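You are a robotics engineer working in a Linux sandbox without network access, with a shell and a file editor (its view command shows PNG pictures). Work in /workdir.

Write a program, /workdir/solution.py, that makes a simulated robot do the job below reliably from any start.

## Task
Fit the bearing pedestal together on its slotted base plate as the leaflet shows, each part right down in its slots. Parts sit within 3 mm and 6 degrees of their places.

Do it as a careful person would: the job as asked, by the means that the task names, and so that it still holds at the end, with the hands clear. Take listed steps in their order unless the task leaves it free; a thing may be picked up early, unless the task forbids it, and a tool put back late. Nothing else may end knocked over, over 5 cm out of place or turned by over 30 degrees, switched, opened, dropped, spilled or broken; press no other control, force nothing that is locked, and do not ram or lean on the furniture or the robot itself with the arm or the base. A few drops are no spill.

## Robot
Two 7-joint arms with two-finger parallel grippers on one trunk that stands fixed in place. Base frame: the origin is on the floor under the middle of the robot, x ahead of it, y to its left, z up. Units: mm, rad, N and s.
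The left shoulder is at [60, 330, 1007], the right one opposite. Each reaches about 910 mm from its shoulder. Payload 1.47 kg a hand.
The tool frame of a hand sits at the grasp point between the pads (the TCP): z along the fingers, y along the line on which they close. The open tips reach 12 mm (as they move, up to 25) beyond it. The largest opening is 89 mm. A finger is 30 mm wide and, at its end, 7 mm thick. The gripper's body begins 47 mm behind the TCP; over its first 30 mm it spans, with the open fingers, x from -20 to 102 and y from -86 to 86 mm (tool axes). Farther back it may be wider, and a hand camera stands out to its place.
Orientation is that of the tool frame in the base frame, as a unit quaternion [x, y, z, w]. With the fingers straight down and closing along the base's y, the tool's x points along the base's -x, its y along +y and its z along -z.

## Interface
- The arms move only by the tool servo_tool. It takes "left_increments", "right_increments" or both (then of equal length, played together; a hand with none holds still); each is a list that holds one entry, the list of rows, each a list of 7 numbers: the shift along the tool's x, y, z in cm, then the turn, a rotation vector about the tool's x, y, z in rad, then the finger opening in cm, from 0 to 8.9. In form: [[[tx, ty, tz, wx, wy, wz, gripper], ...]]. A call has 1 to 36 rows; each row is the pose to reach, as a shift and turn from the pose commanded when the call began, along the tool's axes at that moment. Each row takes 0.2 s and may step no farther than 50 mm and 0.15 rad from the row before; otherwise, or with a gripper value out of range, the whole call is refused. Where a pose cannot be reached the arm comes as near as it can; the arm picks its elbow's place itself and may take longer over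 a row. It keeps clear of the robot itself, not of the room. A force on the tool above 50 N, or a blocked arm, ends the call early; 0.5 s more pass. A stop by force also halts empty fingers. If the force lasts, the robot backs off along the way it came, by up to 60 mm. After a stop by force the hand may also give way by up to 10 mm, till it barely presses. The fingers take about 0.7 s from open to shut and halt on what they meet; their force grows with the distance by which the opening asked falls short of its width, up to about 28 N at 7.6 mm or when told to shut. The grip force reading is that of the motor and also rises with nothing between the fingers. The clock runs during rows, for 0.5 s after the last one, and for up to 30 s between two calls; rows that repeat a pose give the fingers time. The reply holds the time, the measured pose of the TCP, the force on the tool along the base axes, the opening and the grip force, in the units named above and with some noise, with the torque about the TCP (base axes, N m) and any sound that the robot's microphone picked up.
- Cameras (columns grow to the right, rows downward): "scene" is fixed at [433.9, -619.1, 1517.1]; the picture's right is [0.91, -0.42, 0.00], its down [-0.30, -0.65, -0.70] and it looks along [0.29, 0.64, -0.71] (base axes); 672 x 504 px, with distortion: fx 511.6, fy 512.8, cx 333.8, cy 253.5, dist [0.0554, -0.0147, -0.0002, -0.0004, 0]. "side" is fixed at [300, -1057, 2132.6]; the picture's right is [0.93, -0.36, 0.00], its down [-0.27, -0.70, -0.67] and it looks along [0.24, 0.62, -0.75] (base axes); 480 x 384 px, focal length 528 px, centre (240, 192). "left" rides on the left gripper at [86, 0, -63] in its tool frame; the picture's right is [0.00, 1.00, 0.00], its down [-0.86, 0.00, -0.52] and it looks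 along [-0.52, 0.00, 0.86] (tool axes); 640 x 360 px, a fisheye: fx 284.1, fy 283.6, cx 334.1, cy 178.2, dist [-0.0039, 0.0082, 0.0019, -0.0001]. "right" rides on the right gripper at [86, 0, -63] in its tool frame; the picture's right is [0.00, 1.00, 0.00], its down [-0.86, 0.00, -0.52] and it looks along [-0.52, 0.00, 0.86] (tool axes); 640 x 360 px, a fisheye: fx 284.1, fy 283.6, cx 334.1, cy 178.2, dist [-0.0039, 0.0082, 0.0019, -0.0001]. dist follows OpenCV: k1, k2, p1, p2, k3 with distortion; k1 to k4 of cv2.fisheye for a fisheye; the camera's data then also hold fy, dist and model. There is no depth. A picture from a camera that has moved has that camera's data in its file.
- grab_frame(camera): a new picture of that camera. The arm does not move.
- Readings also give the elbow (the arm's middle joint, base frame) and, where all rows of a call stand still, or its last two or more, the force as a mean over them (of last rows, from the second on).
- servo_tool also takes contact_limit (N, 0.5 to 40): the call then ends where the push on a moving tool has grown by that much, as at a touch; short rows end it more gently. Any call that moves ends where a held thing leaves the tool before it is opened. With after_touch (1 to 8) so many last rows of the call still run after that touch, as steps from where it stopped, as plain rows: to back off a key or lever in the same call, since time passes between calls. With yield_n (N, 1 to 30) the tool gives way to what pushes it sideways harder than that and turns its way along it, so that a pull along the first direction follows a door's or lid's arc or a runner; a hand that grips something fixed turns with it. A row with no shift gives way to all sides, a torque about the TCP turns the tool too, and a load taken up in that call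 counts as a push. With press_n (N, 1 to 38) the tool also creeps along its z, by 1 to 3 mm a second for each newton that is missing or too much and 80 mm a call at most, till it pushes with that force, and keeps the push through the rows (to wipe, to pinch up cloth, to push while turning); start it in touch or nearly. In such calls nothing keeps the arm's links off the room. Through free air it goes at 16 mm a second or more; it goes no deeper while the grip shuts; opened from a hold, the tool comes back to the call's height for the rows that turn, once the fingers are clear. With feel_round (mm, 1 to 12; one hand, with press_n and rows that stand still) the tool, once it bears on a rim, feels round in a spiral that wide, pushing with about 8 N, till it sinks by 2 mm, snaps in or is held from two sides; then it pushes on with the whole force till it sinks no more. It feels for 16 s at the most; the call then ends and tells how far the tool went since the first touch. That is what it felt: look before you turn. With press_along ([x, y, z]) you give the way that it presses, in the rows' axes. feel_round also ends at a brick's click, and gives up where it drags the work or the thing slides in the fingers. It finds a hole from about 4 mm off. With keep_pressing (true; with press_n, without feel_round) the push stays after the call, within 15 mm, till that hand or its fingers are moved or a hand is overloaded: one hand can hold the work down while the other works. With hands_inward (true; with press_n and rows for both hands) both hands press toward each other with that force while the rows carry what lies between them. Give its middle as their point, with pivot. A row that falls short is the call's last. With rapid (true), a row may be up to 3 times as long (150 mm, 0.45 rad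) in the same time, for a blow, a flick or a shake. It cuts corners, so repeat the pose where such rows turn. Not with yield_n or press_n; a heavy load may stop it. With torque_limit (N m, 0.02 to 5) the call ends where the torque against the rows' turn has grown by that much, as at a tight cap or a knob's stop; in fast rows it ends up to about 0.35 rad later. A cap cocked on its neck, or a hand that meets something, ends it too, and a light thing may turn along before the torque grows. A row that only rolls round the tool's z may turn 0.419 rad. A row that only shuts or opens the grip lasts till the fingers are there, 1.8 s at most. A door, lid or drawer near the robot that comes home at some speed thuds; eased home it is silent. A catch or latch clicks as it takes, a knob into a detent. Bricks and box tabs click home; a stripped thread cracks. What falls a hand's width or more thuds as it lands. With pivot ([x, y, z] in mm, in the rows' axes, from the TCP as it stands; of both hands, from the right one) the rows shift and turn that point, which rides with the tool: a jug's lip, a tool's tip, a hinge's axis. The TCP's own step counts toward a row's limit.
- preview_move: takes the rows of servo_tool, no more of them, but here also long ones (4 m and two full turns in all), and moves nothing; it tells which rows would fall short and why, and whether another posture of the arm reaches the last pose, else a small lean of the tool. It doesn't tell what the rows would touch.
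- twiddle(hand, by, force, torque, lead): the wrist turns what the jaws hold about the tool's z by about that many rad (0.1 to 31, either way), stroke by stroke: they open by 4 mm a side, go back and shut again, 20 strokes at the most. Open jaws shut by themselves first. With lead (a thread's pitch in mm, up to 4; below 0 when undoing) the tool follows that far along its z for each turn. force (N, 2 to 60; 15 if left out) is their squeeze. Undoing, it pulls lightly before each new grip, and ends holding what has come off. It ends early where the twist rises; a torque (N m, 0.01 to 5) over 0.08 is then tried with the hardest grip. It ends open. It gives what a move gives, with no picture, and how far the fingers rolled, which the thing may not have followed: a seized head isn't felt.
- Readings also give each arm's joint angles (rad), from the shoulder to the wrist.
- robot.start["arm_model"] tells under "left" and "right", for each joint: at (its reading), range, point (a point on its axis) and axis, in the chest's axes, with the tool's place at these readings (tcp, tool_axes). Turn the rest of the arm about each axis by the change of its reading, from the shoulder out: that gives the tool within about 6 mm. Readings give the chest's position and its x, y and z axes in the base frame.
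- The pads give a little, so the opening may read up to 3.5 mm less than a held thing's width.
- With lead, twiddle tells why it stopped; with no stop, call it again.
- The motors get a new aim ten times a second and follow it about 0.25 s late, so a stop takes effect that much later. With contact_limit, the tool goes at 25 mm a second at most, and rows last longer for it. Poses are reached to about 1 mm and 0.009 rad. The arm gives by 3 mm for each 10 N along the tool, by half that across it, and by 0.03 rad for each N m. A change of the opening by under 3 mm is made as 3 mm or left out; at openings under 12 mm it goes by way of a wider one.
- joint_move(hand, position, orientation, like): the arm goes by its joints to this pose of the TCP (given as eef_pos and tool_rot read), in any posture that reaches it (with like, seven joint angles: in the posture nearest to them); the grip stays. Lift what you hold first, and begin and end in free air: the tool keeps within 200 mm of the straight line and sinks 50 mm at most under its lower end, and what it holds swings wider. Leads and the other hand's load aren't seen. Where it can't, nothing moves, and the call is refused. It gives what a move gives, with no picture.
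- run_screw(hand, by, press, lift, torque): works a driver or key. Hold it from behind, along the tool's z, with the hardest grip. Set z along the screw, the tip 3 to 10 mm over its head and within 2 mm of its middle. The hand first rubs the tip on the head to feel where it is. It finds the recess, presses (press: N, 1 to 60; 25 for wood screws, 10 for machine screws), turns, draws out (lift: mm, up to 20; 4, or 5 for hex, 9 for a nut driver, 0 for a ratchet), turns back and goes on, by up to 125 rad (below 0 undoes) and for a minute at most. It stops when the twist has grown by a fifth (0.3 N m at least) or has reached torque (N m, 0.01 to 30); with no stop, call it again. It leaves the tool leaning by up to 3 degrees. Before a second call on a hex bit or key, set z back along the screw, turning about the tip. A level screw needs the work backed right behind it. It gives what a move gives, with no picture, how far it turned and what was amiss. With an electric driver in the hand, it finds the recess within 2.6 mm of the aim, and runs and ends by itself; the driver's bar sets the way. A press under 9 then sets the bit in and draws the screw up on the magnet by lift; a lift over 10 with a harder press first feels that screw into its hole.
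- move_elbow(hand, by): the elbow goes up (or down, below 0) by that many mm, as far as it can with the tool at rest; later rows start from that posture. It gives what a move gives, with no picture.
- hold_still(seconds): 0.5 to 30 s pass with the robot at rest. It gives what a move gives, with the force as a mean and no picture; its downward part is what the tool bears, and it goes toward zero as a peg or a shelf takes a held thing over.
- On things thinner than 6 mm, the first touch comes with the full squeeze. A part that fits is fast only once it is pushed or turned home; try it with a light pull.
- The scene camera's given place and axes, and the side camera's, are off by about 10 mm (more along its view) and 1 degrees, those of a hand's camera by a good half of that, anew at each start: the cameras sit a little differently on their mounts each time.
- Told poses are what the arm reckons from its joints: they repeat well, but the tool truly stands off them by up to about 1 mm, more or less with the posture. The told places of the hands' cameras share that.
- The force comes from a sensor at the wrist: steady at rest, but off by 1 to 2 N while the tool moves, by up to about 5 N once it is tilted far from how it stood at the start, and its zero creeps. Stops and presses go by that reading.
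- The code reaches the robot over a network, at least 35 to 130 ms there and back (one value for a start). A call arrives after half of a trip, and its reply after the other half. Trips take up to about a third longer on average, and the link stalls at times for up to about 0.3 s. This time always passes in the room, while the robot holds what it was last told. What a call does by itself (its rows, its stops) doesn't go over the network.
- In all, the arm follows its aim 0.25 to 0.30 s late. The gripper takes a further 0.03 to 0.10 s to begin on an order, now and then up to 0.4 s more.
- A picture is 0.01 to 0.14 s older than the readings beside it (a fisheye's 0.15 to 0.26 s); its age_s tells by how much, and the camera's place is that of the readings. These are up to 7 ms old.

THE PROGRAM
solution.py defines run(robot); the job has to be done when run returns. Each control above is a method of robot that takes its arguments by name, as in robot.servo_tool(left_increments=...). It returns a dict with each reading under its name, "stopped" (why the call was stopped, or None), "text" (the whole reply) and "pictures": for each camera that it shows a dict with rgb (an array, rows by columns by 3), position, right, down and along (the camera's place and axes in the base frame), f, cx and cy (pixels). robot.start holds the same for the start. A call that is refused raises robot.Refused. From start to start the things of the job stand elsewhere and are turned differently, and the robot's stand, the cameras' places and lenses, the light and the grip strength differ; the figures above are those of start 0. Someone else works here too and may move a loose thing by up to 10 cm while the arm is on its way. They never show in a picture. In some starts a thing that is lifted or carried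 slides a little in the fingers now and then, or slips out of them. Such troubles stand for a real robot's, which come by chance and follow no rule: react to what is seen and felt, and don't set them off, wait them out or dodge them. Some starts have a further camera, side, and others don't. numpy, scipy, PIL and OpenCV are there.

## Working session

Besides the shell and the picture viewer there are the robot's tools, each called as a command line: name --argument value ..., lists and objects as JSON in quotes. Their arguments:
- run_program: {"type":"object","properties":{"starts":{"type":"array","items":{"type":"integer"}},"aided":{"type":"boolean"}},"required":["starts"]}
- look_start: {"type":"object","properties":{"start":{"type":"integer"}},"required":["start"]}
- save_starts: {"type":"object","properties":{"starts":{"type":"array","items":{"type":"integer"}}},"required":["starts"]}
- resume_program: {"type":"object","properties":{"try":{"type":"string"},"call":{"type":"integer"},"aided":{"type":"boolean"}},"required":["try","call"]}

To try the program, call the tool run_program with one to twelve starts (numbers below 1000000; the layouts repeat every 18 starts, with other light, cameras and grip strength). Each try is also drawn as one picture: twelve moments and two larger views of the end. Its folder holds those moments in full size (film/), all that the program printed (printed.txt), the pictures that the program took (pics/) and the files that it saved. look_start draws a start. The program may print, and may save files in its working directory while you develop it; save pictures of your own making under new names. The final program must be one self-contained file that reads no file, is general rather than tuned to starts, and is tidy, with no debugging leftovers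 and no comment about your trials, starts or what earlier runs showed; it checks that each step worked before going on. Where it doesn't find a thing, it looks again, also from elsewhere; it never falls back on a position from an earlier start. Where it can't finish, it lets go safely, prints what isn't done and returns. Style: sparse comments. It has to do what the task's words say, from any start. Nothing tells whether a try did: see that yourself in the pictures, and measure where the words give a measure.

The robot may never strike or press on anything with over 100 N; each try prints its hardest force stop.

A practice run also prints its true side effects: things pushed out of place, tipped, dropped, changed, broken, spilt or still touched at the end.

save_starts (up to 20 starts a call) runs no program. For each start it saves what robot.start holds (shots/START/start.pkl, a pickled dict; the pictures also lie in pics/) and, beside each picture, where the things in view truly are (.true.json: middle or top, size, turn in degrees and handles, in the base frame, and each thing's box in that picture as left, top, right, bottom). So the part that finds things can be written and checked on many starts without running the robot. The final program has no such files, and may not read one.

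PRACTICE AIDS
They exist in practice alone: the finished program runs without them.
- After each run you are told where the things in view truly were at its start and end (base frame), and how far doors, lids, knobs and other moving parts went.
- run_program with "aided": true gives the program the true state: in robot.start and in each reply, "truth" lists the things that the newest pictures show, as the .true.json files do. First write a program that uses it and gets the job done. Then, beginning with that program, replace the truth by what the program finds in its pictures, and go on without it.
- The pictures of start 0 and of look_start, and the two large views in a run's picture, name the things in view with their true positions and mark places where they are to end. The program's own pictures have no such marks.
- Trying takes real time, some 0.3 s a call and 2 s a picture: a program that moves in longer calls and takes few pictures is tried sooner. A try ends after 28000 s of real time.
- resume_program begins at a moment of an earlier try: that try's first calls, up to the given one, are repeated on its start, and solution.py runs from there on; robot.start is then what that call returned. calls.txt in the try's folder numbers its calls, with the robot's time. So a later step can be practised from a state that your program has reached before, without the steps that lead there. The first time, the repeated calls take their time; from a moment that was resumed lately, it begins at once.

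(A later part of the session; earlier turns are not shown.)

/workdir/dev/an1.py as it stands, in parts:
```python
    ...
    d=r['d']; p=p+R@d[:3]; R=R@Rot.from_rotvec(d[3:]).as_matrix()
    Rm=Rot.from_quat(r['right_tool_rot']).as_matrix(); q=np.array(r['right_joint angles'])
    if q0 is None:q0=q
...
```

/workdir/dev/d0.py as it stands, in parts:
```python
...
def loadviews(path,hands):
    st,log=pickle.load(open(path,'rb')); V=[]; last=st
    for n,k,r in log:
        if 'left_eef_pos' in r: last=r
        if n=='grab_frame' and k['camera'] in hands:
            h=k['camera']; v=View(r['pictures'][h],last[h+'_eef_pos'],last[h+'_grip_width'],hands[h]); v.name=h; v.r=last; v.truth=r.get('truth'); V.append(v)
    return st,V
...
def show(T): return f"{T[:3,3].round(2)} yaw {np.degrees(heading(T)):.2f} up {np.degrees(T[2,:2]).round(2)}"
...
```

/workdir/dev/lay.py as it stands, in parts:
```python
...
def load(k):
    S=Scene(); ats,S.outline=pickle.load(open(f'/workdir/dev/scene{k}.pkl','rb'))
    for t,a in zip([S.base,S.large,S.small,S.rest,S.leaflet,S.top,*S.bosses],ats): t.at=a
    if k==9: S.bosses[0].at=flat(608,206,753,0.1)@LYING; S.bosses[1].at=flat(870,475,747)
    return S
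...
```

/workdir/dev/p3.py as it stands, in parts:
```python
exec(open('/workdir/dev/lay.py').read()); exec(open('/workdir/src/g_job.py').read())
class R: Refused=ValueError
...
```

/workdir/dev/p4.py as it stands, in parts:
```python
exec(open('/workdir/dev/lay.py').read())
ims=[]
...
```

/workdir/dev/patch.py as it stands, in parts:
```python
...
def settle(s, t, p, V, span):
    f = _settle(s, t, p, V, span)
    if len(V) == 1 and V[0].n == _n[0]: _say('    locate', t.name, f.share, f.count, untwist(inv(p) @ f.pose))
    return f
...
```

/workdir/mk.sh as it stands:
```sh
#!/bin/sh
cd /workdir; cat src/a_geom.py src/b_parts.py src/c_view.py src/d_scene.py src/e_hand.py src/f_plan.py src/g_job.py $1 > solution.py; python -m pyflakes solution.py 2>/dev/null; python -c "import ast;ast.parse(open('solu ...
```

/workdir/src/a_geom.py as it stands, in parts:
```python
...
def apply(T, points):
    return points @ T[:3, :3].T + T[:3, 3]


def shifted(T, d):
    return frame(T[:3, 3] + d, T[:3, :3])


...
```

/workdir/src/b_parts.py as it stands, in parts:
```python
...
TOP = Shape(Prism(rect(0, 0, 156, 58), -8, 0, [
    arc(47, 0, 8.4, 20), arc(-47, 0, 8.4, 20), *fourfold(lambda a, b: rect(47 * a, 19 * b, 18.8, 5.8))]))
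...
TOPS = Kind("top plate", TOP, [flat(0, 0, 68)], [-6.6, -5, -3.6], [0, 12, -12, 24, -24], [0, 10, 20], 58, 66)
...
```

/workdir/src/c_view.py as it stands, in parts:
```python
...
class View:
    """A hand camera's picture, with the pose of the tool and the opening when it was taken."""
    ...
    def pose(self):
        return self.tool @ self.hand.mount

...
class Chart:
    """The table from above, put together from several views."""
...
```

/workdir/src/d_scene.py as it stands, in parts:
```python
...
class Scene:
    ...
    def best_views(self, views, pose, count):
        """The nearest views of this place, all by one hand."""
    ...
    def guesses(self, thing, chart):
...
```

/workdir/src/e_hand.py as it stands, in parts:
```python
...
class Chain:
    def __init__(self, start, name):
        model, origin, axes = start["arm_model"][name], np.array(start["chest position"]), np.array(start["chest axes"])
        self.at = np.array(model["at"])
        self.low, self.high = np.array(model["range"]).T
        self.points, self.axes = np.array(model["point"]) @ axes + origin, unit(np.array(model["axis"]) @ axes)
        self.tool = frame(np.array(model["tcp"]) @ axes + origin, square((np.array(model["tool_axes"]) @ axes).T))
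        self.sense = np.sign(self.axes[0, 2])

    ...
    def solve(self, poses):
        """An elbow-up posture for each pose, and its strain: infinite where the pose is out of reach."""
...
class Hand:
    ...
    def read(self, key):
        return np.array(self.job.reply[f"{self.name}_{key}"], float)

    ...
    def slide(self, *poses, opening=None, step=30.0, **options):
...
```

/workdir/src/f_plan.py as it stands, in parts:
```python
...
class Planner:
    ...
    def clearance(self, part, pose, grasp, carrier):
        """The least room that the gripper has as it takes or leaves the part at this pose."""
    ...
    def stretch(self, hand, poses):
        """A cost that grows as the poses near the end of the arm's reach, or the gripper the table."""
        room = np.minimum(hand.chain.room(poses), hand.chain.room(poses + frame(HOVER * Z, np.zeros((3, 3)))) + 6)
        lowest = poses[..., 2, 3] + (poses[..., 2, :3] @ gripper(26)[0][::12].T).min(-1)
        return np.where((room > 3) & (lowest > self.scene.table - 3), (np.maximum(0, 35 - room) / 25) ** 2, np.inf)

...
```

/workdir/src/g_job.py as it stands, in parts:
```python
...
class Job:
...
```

```bash
cd /workdir; for k in 1 12; do echo == $k; cut -c1-190 runs/017_start$k/log.txt | grep -v '^      [lsp]' ; done
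```

```text
== 1
[33] calibrate -> left 4 [ 2.18 -4.41  8.63 -0.31 -0.16  0.39]
[67] calibrate -> right 4 [ 5.12 -1.08 -8.27  0.48 -0.05 -0.27]
[67] review -> 
      base plate [596.3 171.1 747.9] yaw 84.3 up [-0.  -0.1] 
      top plate [566.6 277.3 761.3] yaw 89.9 up [ 3.8 -0.5] 
      boss [744.9 148.4 747.7] yaw -0.0 up [0. 0.] 
      boss [627.4  74.9 755.2] yaw 0.0 up [-0.   0.1]
[67] park boss
[67] take_hold left boss [627.4  74.9 755.2] yaw 0.0 up [-0.   0.1] grasp [ 0.   0.  28.4] 0.00 goal [540. -80. 747.] yaw 120.0 up [0. 0.]
[74]     locate boss 0.97 65 [-0.61 -1.07  0.19 -0.04 -0.01 -0.  ]
[77] take_hold -> True 24.00 [ 0.13 -0.01  0.05  0.03 -0.12  0.04] [-0.1 -0.2 -0.1]
[84]     held 0.82 45 [-0.26  0.03  0.27  0.01 -0.05 -0.  ]
[86]   !! servo_tool stopped in row 14 (left hand): the force on the tool changed by as much as was asked; the commanded pose now lies on the row's line, as far along as the tool got []
[88] park top plate
[88] take_hold left top plate [566.6 277.3 761.3] yaw 89.9 up [ 3.8 -0.5] grasp [ 0.  0. 14.] 0.00 goal [520. 620. 748.] yaw -120.0 up [0. 0.]
[94]     locate top plate 0.84 337 [ 0.04  0.55 -0.4   0.44 -0.16  0.  ]
[97] take_hold -> True 58.10 [-0.09  0.31  0.34  0.08 -0.03  0.13] [-0.4  0.1 -0.1]
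[104]     held 0.81 288 [ 0.35  0.29  0.67  0.    0.04 -0.07]
[106]   !! servo_tool stopped in row 11 (left hand): the force on the tool changed by as much as was asked; the commanded pose now lies on the row's line, as far along as the tool got []
[106] TROUBLE a top plate did not come down on the table
[111]   !! joint_move stopped (left hand): the held thing left the tool; the commanded pose is now the measured one []
[111] TROUBLE a top plate slipped out of the fingers
[112] real 348.29 cpu 44.28 MB 376
== 12
[33] calibrate -> left 4 [ 1.84  4.47 -5.08  0.02 -0.4   0.39]
[67] calibrate -> right 4 [ 2.69  1.36 -7.12 -0.59  0.64  0.15]
[93] review -> 
      base plate [571.5 -10.  747.7] yaw 163.2 up [-0.  0.] 
      top plate [468.4 212.1 763.1] yaw 96.0 up [ 0.6 -0.9] 
      boss [603.6 -75.6 755.5] yaw -0.0 up [-0.1  0. ] 
      boss [752.8  23.9 752.3] yaw 169.6 up [-57.3   0. ]
[93] park boss
[93] take_hold right boss [603.6 -75.6 755.5] yaw -0.0 up [-0.1  0. ] grasp [ 0.   0.  28.4] 0.00 goal [ 580. -160.  747.] yaw -30.0 up [0. 0.]
[99]     locate boss 0.86 65 [ 0.32  0.03  0.08 -0.09  0.05 -0.  ]
[102] take_hold -> True 24.10 [ 0.12  0.26  0.04 -0.15 -0.08 -0.04] [-0.3  0.1  0.5]
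[109]     held 0.95 39 [ 0.22  0.01  0.28 -0.01  0.1  -0.  ]
[111]   !! servo_tool stopped in row 14 (right hand): the force on the tool changed by as much as was asked; the commanded pose now lies on the row's line, as far along as the tool got []
[113] take_hold left web [718.5 290.9 757.5] yaw -76.1 up [-0.   0.2] grasp [ 0.    0.   53.89] 0.00 goal [566.  -28.2 747.7] yaw 163.2 up [-0.  0.]
[119]     locate large board 0.89 740 [-0.   -0.13  0.02 -0.1  -0.06 -0.04]
[122] take_hold -> True 4.70 [ 0.1  -0.14  0.13 -0.22 -0.06 -0.16] [-0.2  0.1  0.1]
[124] seat left web [ 0. 19.  0.] yaw -0.0 up [0. 0.]
[125]   !! joint_move stopped (left hand): the held thing left the tool; the commanded pose is now the measured one ['heard: thud']
[125] TROUBLE a web slipped out of the fingers
[179] TROUBLE a web was not found
[180] real 513.27 cpu 77.44 MB 348
```

```bash
cd /workdir; sed -n '100,113p' runs/017_start1/calls.txt; sed -n '120,128p' runs/017_start12/calls.txt; for k in 0 1 3 10 12 13 17; do echo $k $(grep held runs/017_start$k/log.txt | grep -v left | sed 's/.*\[\(.*\)\]$/\1/' | awk '{m=0; for(i=1;i<=6;i++){v=$i<0?-$i:$i; if(v>m)m=v}; if(m>0.9) printf "%s; ", $0}'); done; grep -h "heard" runs/017_*/log.txt | cut -c1-200; ls runs/017_start12/film runs/017_start12/pics | tail -30 | tr '\n' ' '
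```

```text
100 204.1 s joint_move
101 205.3 s servo_tool
102 209.5 s servo_tool
103 210.6 s hold_still
104 210.6 s grab_frame
105 211.7 s servo_tool
106 214.5 s servo_tool
107 216.5 s servo_tool
108 219.8 s joint_move
109 220.8 s hold_still
110 220.8 s grab_frame
111 226.5 s joint_move
112 232.1 s joint_move
120 254.6 s servo_tool
121 257.7 s servo_tool
122 259.3 s servo_tool
123 260.9 s servo_tool
124 262.7 s servo_tool
125 265.2 s joint_move
126 268.7 s joint_move
127 270.6 s servo_tool
128 271.7 s hold_still
0
1
3
10 [433] felt [-0.44 -0.3 0.46] stopped in row 2 (right hand): it sank and bears again, or is held from two sides; the commanded pose is now the measured one; [459] felt [-0.63 -0.58 -0.63] stopped in row 2 (right hand): it sank and bears again, or is held from two sides; the commanded pose is now the measured one;
12
13 [293] felt [ 0.94 -0.28 -0.43] stopped in row 2 (right hand): it sank and bears again, or is held from two sides; the commanded pose is now the measured one; [345] felt [-0.91 0.74 -0.37] stopped in row 2 (right hand): it sank and bears again, or is held from two sides; the commanded pose is now the measured one;
17
[125]   !! joint_move stopped (left hand): the held thing left the tool; the commanded pose is now the measured one ['heard: thud']
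161_left.json 161_left.png 164_left.json 164_left.png 167_left.json 167_left.png 173_right.json 173_right.png 177_right.json 177_right.png 180_right.json 180_right.png 184_right.json 184_right.png 187_right.json 187_right.png 191_right.json 191_right.png 194_right.json 194_right.png 197_right.json 197_right.png 202_left.json 202_left.png 205_left.json 205_left.png 208_left.json 208_left.png 212_left.json 212_left.png 
```

View /workdir/runs/017_start1/film.png

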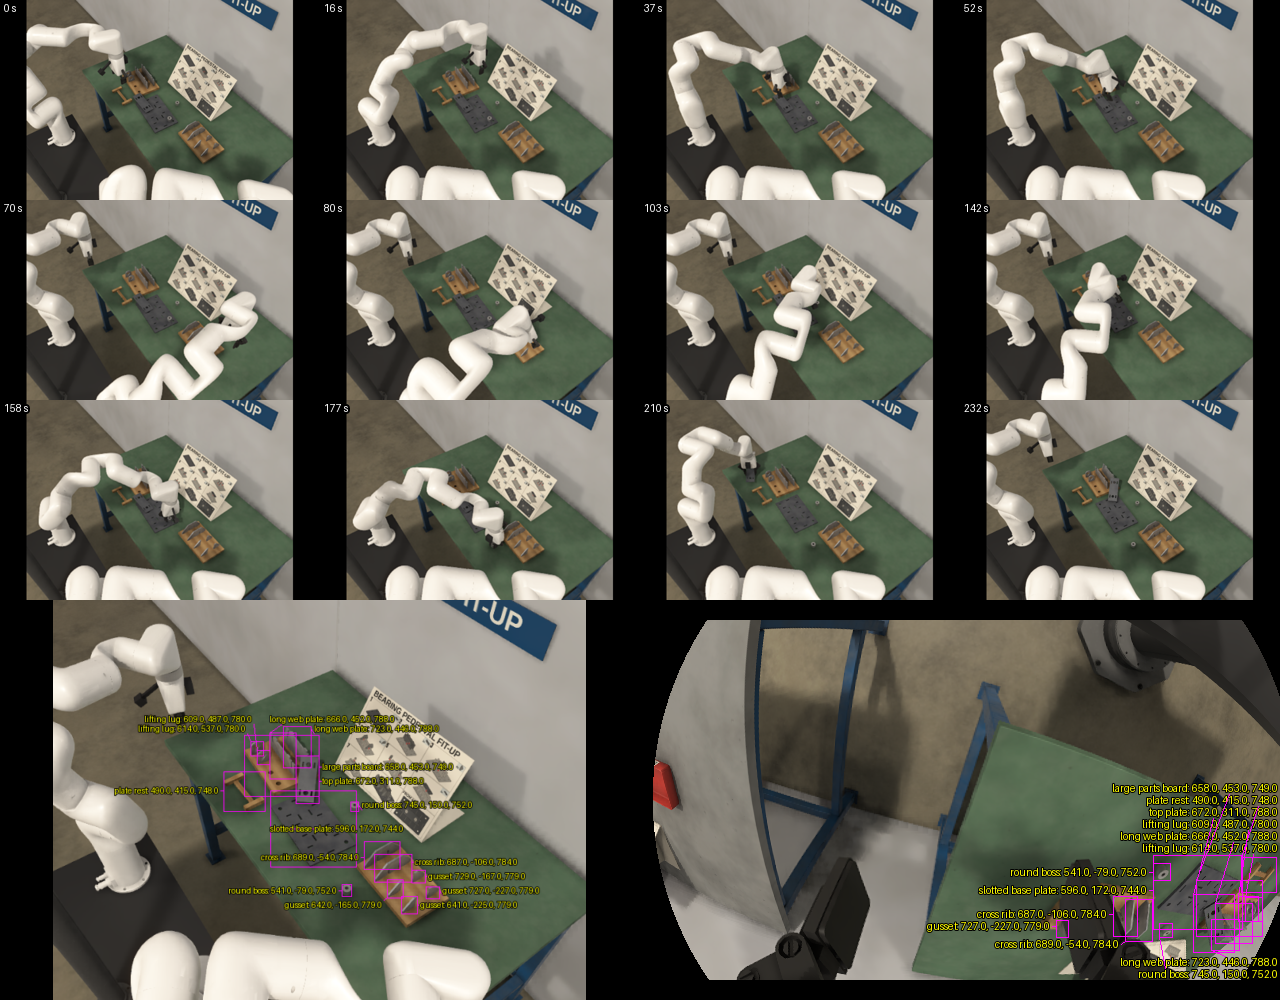

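```bash
cd /workdir; cat > dev/y1.py <<'EOF'

def run(robot):
    np.set_printoptions(suppress=True,linewidth=200,precision=1)
    j=Job(robot); h=j.hands[0]; h.order=0.; j.active=h
    print(h.pose[:3,3],h.opening,robot.start['time'])
    a=h.aim
    for k in range(8):
        T=shifted(a,[-130,-300,0]) if k%2==0 else a
        st=h.slide(T,step=15); print(k,j.reply['time'],h.pose[:3,3],h.opening,h.read('wrist_force'),h.read('moment')*100,st)
        if st: break
EOF
./mk.sh dev/y1.py
```

```text
1371 solution.py
```

resume_program --try "017_start12" --call 124

```text
start 12: the program ran to its end; ended at 289 s after 5 calls; force stops 0; side effects: none; picture: runs/018_start12/film.png
truly, at the start (base frame, mm): slotted base plate middle [571.0, -11.0, 744.0], turned -17.0 degrees; long web plate middle [718.0, 290.0, 788.0], turned -76.0 degrees; cross rib middle [675.0, -231.0, 784.0], turned 8.0 degrees; lifting lug middle [592.0, 341.0, 780.0], turned 14.0 degrees; round boss middle [604.0, -75.0, 760.0], turned 84.0 degrees; long web plate middle [670.0, 278.0, 788.0], turned -76.0 degrees; cross rib middle [682.0, -282.0, 784.0], turned 8.0 degrees; lifting lug middle [604.0, 293.0, 780.0], turned 14.0 degrees; round boss middle [758.0, 22.0, 752.0], turned 81.0 degrees; gusset middle [733.0, -336.0, 779.0], turned 8.0 degrees; gusset middle [741.0, -395.0, 779.0], turned 8.0 degrees; gusset middle [647.0, -348.0, 779.0], turned -172.0 degrees; gusset middle [655.0, -407.0, 779.0], turned -172.0 degrees; top plate middle [468.0, 212.0, 760.0], turned -84.0 degrees; small parts board middle [688.0, -322.0, 749.0], turned -82.0 degrees; plate rest middle [484.0, 280.0, 748.0], turned -111.0 degrees
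truly, at the end (base frame, mm): slotted base plate middle [571.0, -11.0, 744.0], turned -17.0 degrees; long web plate middle [564.0, 1.0, 752.0], turned -81.0 degrees; cross rib middle [675.0, -231.0, 784.0], turned 8.0 degrees; lifting lug middle [592.0, 341.0, 780.0], turned 14.0 degrees; round boss middle [580.0, -159.0, 752.0], turned 53.0 degrees; long web plate middle [669.0, 278.0, 788.0], turned -76.0 degrees; cross rib middle [682.0, -282.0, 784.0], turned 8.0 degrees; lifting lug middle [604.0, 293.0, 780.0], turned 14.0 degrees; round boss middle [758.0, 22.0, 752.0], turned 81.0 degrees; gusset middle [733.0, -336.0, 779.0], turned 8.0 degrees; gusset middle [741.0, -395.0, 779.0], turned 8.0 degrees; gusset middle [647.0, -348.0, 779.0], turned -172.0 degrees; gusset middle [655.0, -407.0, 779.0], turned -172.0 degrees; top plate middle [468.0, 212.0, 760.0], turned -84.0 degrees; large parts board middle [662.0, 276.0, 749.0], turned -76.0 degrees; leaflet middle [931.0, -75.0, 873.0], turned -91.0 degrees
[718.5 290.7 951.3] 4.7 262.7
0 267.9 [588.7  -8.6 950.6] 4.7 [-0.1  0.1 -4.3] [-2. -3. -1.] None
1 273.1 [718.7 290.9 950.5] 4.7 [-0.2  0.1 -4.1] [-1. -5.  0.] None
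2 278.4 [588.3  -9.5 950.5] 4.7 [ 0.  -0.1 -4. ] [ 2. -1. -1.] None
3 283.7 [718.3 290.8 951.3] 4.7 [-0.1 -0.2 -4.1] [ 4. -2.  1.] None
4 288.7 [588.   -8.8 950.9] 0.0 [-0.1  0.2 -0.1] [-2. -2.  0.] stopped in row 23 (left hand): the held thing left the tool; the commanded pose is now the measured one
```

```bash
cd /workdir; for k in 3 13; do grep -n "top plate\|TROUBLE" runs/017_start$k/log.txt | cut -c1-170 | head -12; done; cut -c1-150 runs/017_start9/log.txt; grep -h "drag\|take_hold ->" runs/017_start10/log.txt | head -16 | cut -c1-150
cat > dev/d1.py <<'EOF'
exec(open('/workdir/dev/lay.py').read()); exec(open('/workdir/src/g_job.py').read())
import os
class R: Refused=ValueError
def replay(run):
    """job + the views of a run, each with the believed state at that time"""
    k=int(run.split('start')[1]); r=R(); r.start=pickle.load(open(f'/workdir/shots/{k%18}/start.pkl','rb')); j=Job(r); V=[]
    pics=sorted(p for p in glob.glob(f'/workdir/runs/{run}/pics/*.png') if not os.path.basename(p).startswith('000'))
    f=open(f'/workdir/runs/{run}/views.pkl','rb'); recs=[]
    while True:
        try: recs.append(pickle.load(f))
        except EOFError: break
    pics=[p for p in pics]; P={}
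    for p in pics:
        m=json.load(open(p[:-4]+'.json')); P.setdefault(tuple(np.round(m['position'],1)),[]).append(p)
    for rec in recs:
        n,name,pic,tcp,op,mount,things,poses,outline=rec
        c=P[tuple(np.round(pic['position'],1))]; path=c.pop(0) if len(c)>1 else c[0]
        pic['rgb']=cv2.imread(path)[...,::-1].copy(); h=j.hands[name=='right']; h.mount=mount
        v=View(pic,tcp,op,h); v.n,v.name,v.things,v.poses,v.outline,v.path=n,name,things,poses,outline,path; V.append(v)
    return j,V
def restore(j,v):
    S=j.scene; S.outline=v.outline; by={t.name:t for t in S.things[:6]}|{h.name:h for h in j.hands}
    j.reply=dict(j.reply)
    for h,T in zip(j.hands,v.poses): j.reply[h.name+'_eef_pos']=T[:3,3]; j.reply[h.name+'_tool_rot']=Rotation.from_matrix(T[:3,:3]).as_quat()
    for t,(at,holder) in zip(S.things,v.things): t.at,t.holder=at,by[holder] if holder else None
    return S
EOF
cat > dev/q1.py <<'EOF'
exec(open('/workdir/dev/d1.py').read())
j,V=replay('017_start3'); S=restore(j,V[-1]); P=j.planner; t=S.top; print(show(t.pose))
for g,c in zip(TOPS.grasps,TOPS.costs):
    if -g[2,2]>.99 and g[0,0]>0: print(g[:3,3],round(P.clearance(t,t.pose,g,None),2),P.stretch(j.hands[0],t.pose@g),j.hands[0].chain.solve(t.pose@g)[1])
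print(apply(t.pose,TOP.points)[:,2].min())
j,V=replay('017_start9'); S=restore(j,V[-1]); print([show(b.at) for b in S.bosses if b.at is not None])
c=Chart(V,740.); b=S.bosses[1]
F=[S.settle(b,p,S.best_views(V,p,3),5) for p in S.guesses(b,c)]
for f in sorted(F,key=lambda f:-f.merit)[:8]: print(show(f.pose),round(f.share,2),f.count)
EOF
python dev/q1.py
```

```text
8:      top plate [462.7 353.4 758.2] yaw 123.9 up [  0.2 -23.9] 
18:[88] park top plate
19:[88] TROUBLE there is no way to set a top plate aside
25:      top plate [462.7 353.5 759. ] yaw 124.1 up [  0.4 -24.3] 
29:[117] park top plate
30:[117] TROUBLE there is no way to set a top plate aside
36:      top plate [462.7 353.5 758.5] yaw 124.1 up [  0.3 -24.2] 
40:[145] park top plate
41:[145] TROUBLE there is no way to set a top plate aside
8:      top plate [515.7 249.6 757.6] yaw 64.9 up [  0.2 -22. ] 
24:[108] park top plate
25:[108] TROUBLE there is no way to set a top plate aside
31:      top plate [515.  248.7 758.3] yaw 65.0 up [  0.1 -22.1] 
35:[137] park top plate
36:[137] take_hold left top plate [515.  248.7 758.3] yaw 65.0 up [  0.1 -22.1] grasp [ 0.  0. 17.] 0.00 goal [560. 580. 748.] yaw 30.0 up [0. 0.]
37:[143]     locate top plate 0.84 328 [-0.41 -0.75 -0.37  0.06  0.28 -0.01]
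190:[427] take_hold left top plate [559.7 579.  748. ] yaw 30.0 up [0. 0.] grasp [ 0.  0. 14.] 0.00 goal [558.9  82.8 816.6] yaw 2.9 up [-0.1 -0.1]
191:[433]     locate top plate 0.85 326 [ 0.52  0.17 -0.18 -0.15  0.16 -0.15]
193:[438] seat left top plate [-0.  0. 68.] yaw -0.0 up [0. 0.]
[33] calibrate -> left 4 [-3.38  1.25 -2.15  0.59 -0.62 -0.25]
[67] calibrate -> right 4 [-1.09  2.52  1.86  0.63 -0.16 -0.04]
[93] TROUBLE a boss was not found
[94] real 301.69 cpu 50.23 MB 343
[77] take_hold -> True 25.30 [ 0.27 -0.05  0.05 -0.01  0.04  0.22] [-0.2  0.4  0.3]
[97] take_hold -> True 58.00 [ 0.17  0.11 -0.24  0.06  0.01 -0.15] [ 0.1 -0.3  0.3]
[108] drag large board [-60. -20.   0.] [767.7 421.  757.1] yaw -75.1 up [-0.2 -0.2]
[116] take_hold -> True 4.80 [ 0.02 -0.09 -0.17  0.02  0.26 -0.04] [-0.3  1.   0.3]
[122] drag -> [705.  399.3 758.3] yaw -74.9 up [-0.1  0.2]
[159] take_hold -> True 4.80 [ 0.31  0.17 -0.24  0.05  0.05  0.09] [-0.6  0.7  0.3]
[175] drag base plate [-165.  -90.    0.] [732.6 159.5 747.7] yaw 9.8 up [ 0. -0.]
[181] take_hold -> True 5.10 [ 0.39  0.85 -4.52  0.24  0.15  0.05] [0.3 0.1 0.3]
[187] drag -> [572.2  75.3 747.9] yaw 10.1 up [0.  0.1]
[187] drag base plate [ 0. -5.  0.] [572.2  75.3 747.9] yaw 10.1 up [0.  0.1]
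[197] take_hold -> True 4.80 [-0.04  0.21  0.24  0.09  0.06 -0.11] [-0.3  0.4 -0.3]
[203] drag -> [570.8  73.  748.4] yaw 10.4 up [-0.1  0. ]
[203] drag base plate [ 0. -5.  0.] [570.8  73.  748.4] yaw 10.4 up [-0.1  0. ]
[213] take_hold -> True 4.80 [ 0.02 -0.02 -0.2   0.03 -0.05  0.22] [ 1.5 -1.   0.5]
[219] drag -> [571.2  73.7 747.9] yaw 10.3 up [0.1 0. ]
[219] drag base plate [ 0. -5.  0.] [571.2  73.7 747.9] yaw 10.3 up [0.1 0. ]
[462.74 353.55 758.97] yaw 124.09 up [  0.37 -24.31]
[ 0.  0. 14.] -3.29 0.0 [0.6330056]
[12.  0. 14.] -3.21 0.0 [0.62446896]
[-12.   0.  14.] -3.36 0.0 [0.6507274]
[24.  0. 14.] -3.13 0.0 [0.63572147]
[-24.   0.  14.] -3.44 0.0 [0.6742262]
[ 0.   0.  15.6] -1.84 0.0 [0.67479986]
[12.   0.  15.6] -1.76 0.0 [0.66864387]
[-12.    0.   15.6] -1.92 0.0 [0.69078557]
[24.   0.  15.6] -1.68 0.0 [0.68536961]
[-24.    0.   15.6] -1.99 0.0 [0.71273677]
[ 0.  0. 17.] -0.57 0.0 [0.71419612]
[12.  0. 17.] -0.49 0.0 [0.71069994]
[-12.   0.  17.] -0.65 0.0 [0.7282221]
[24.  0. 17.] -0.41 0.0 [0.73329889]
[-24.   0.  17.] -0.73 0.0 [0.74845886]
738.9156088441796
['[608.05 200.81 752.57] yaw -78.59 up [-57.3   -0.01]']
[870.28 474.88 747.04] yaw -0.00 up [0.02 0.01] 0.8 25
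[764.11 507.69 770.93] yaw -92.46 up [-57.3    0.01] 0.63 46
[883.06 477.62 753.01] yaw 36.44 up [-57.3  -0. ] 0.69 35
[880.74 472.56 753.  ] yaw 145.27 up [-57.3   0. ] 0.58 57
[815.52 507.55 770.95] yaw -89.51 up [-57.3   0. ] 0.86 14
[883.21 476.42 753.04] yaw -148.65 up [-57.3   0. ] 0.68 28
[875.72 479.02 753.02] yaw -76.26 up [-57.3   0. ] 0.53 45
[875.5  479.61 753.04] yaw 107.78 up [-57.3   0. ] 0.52 44
```

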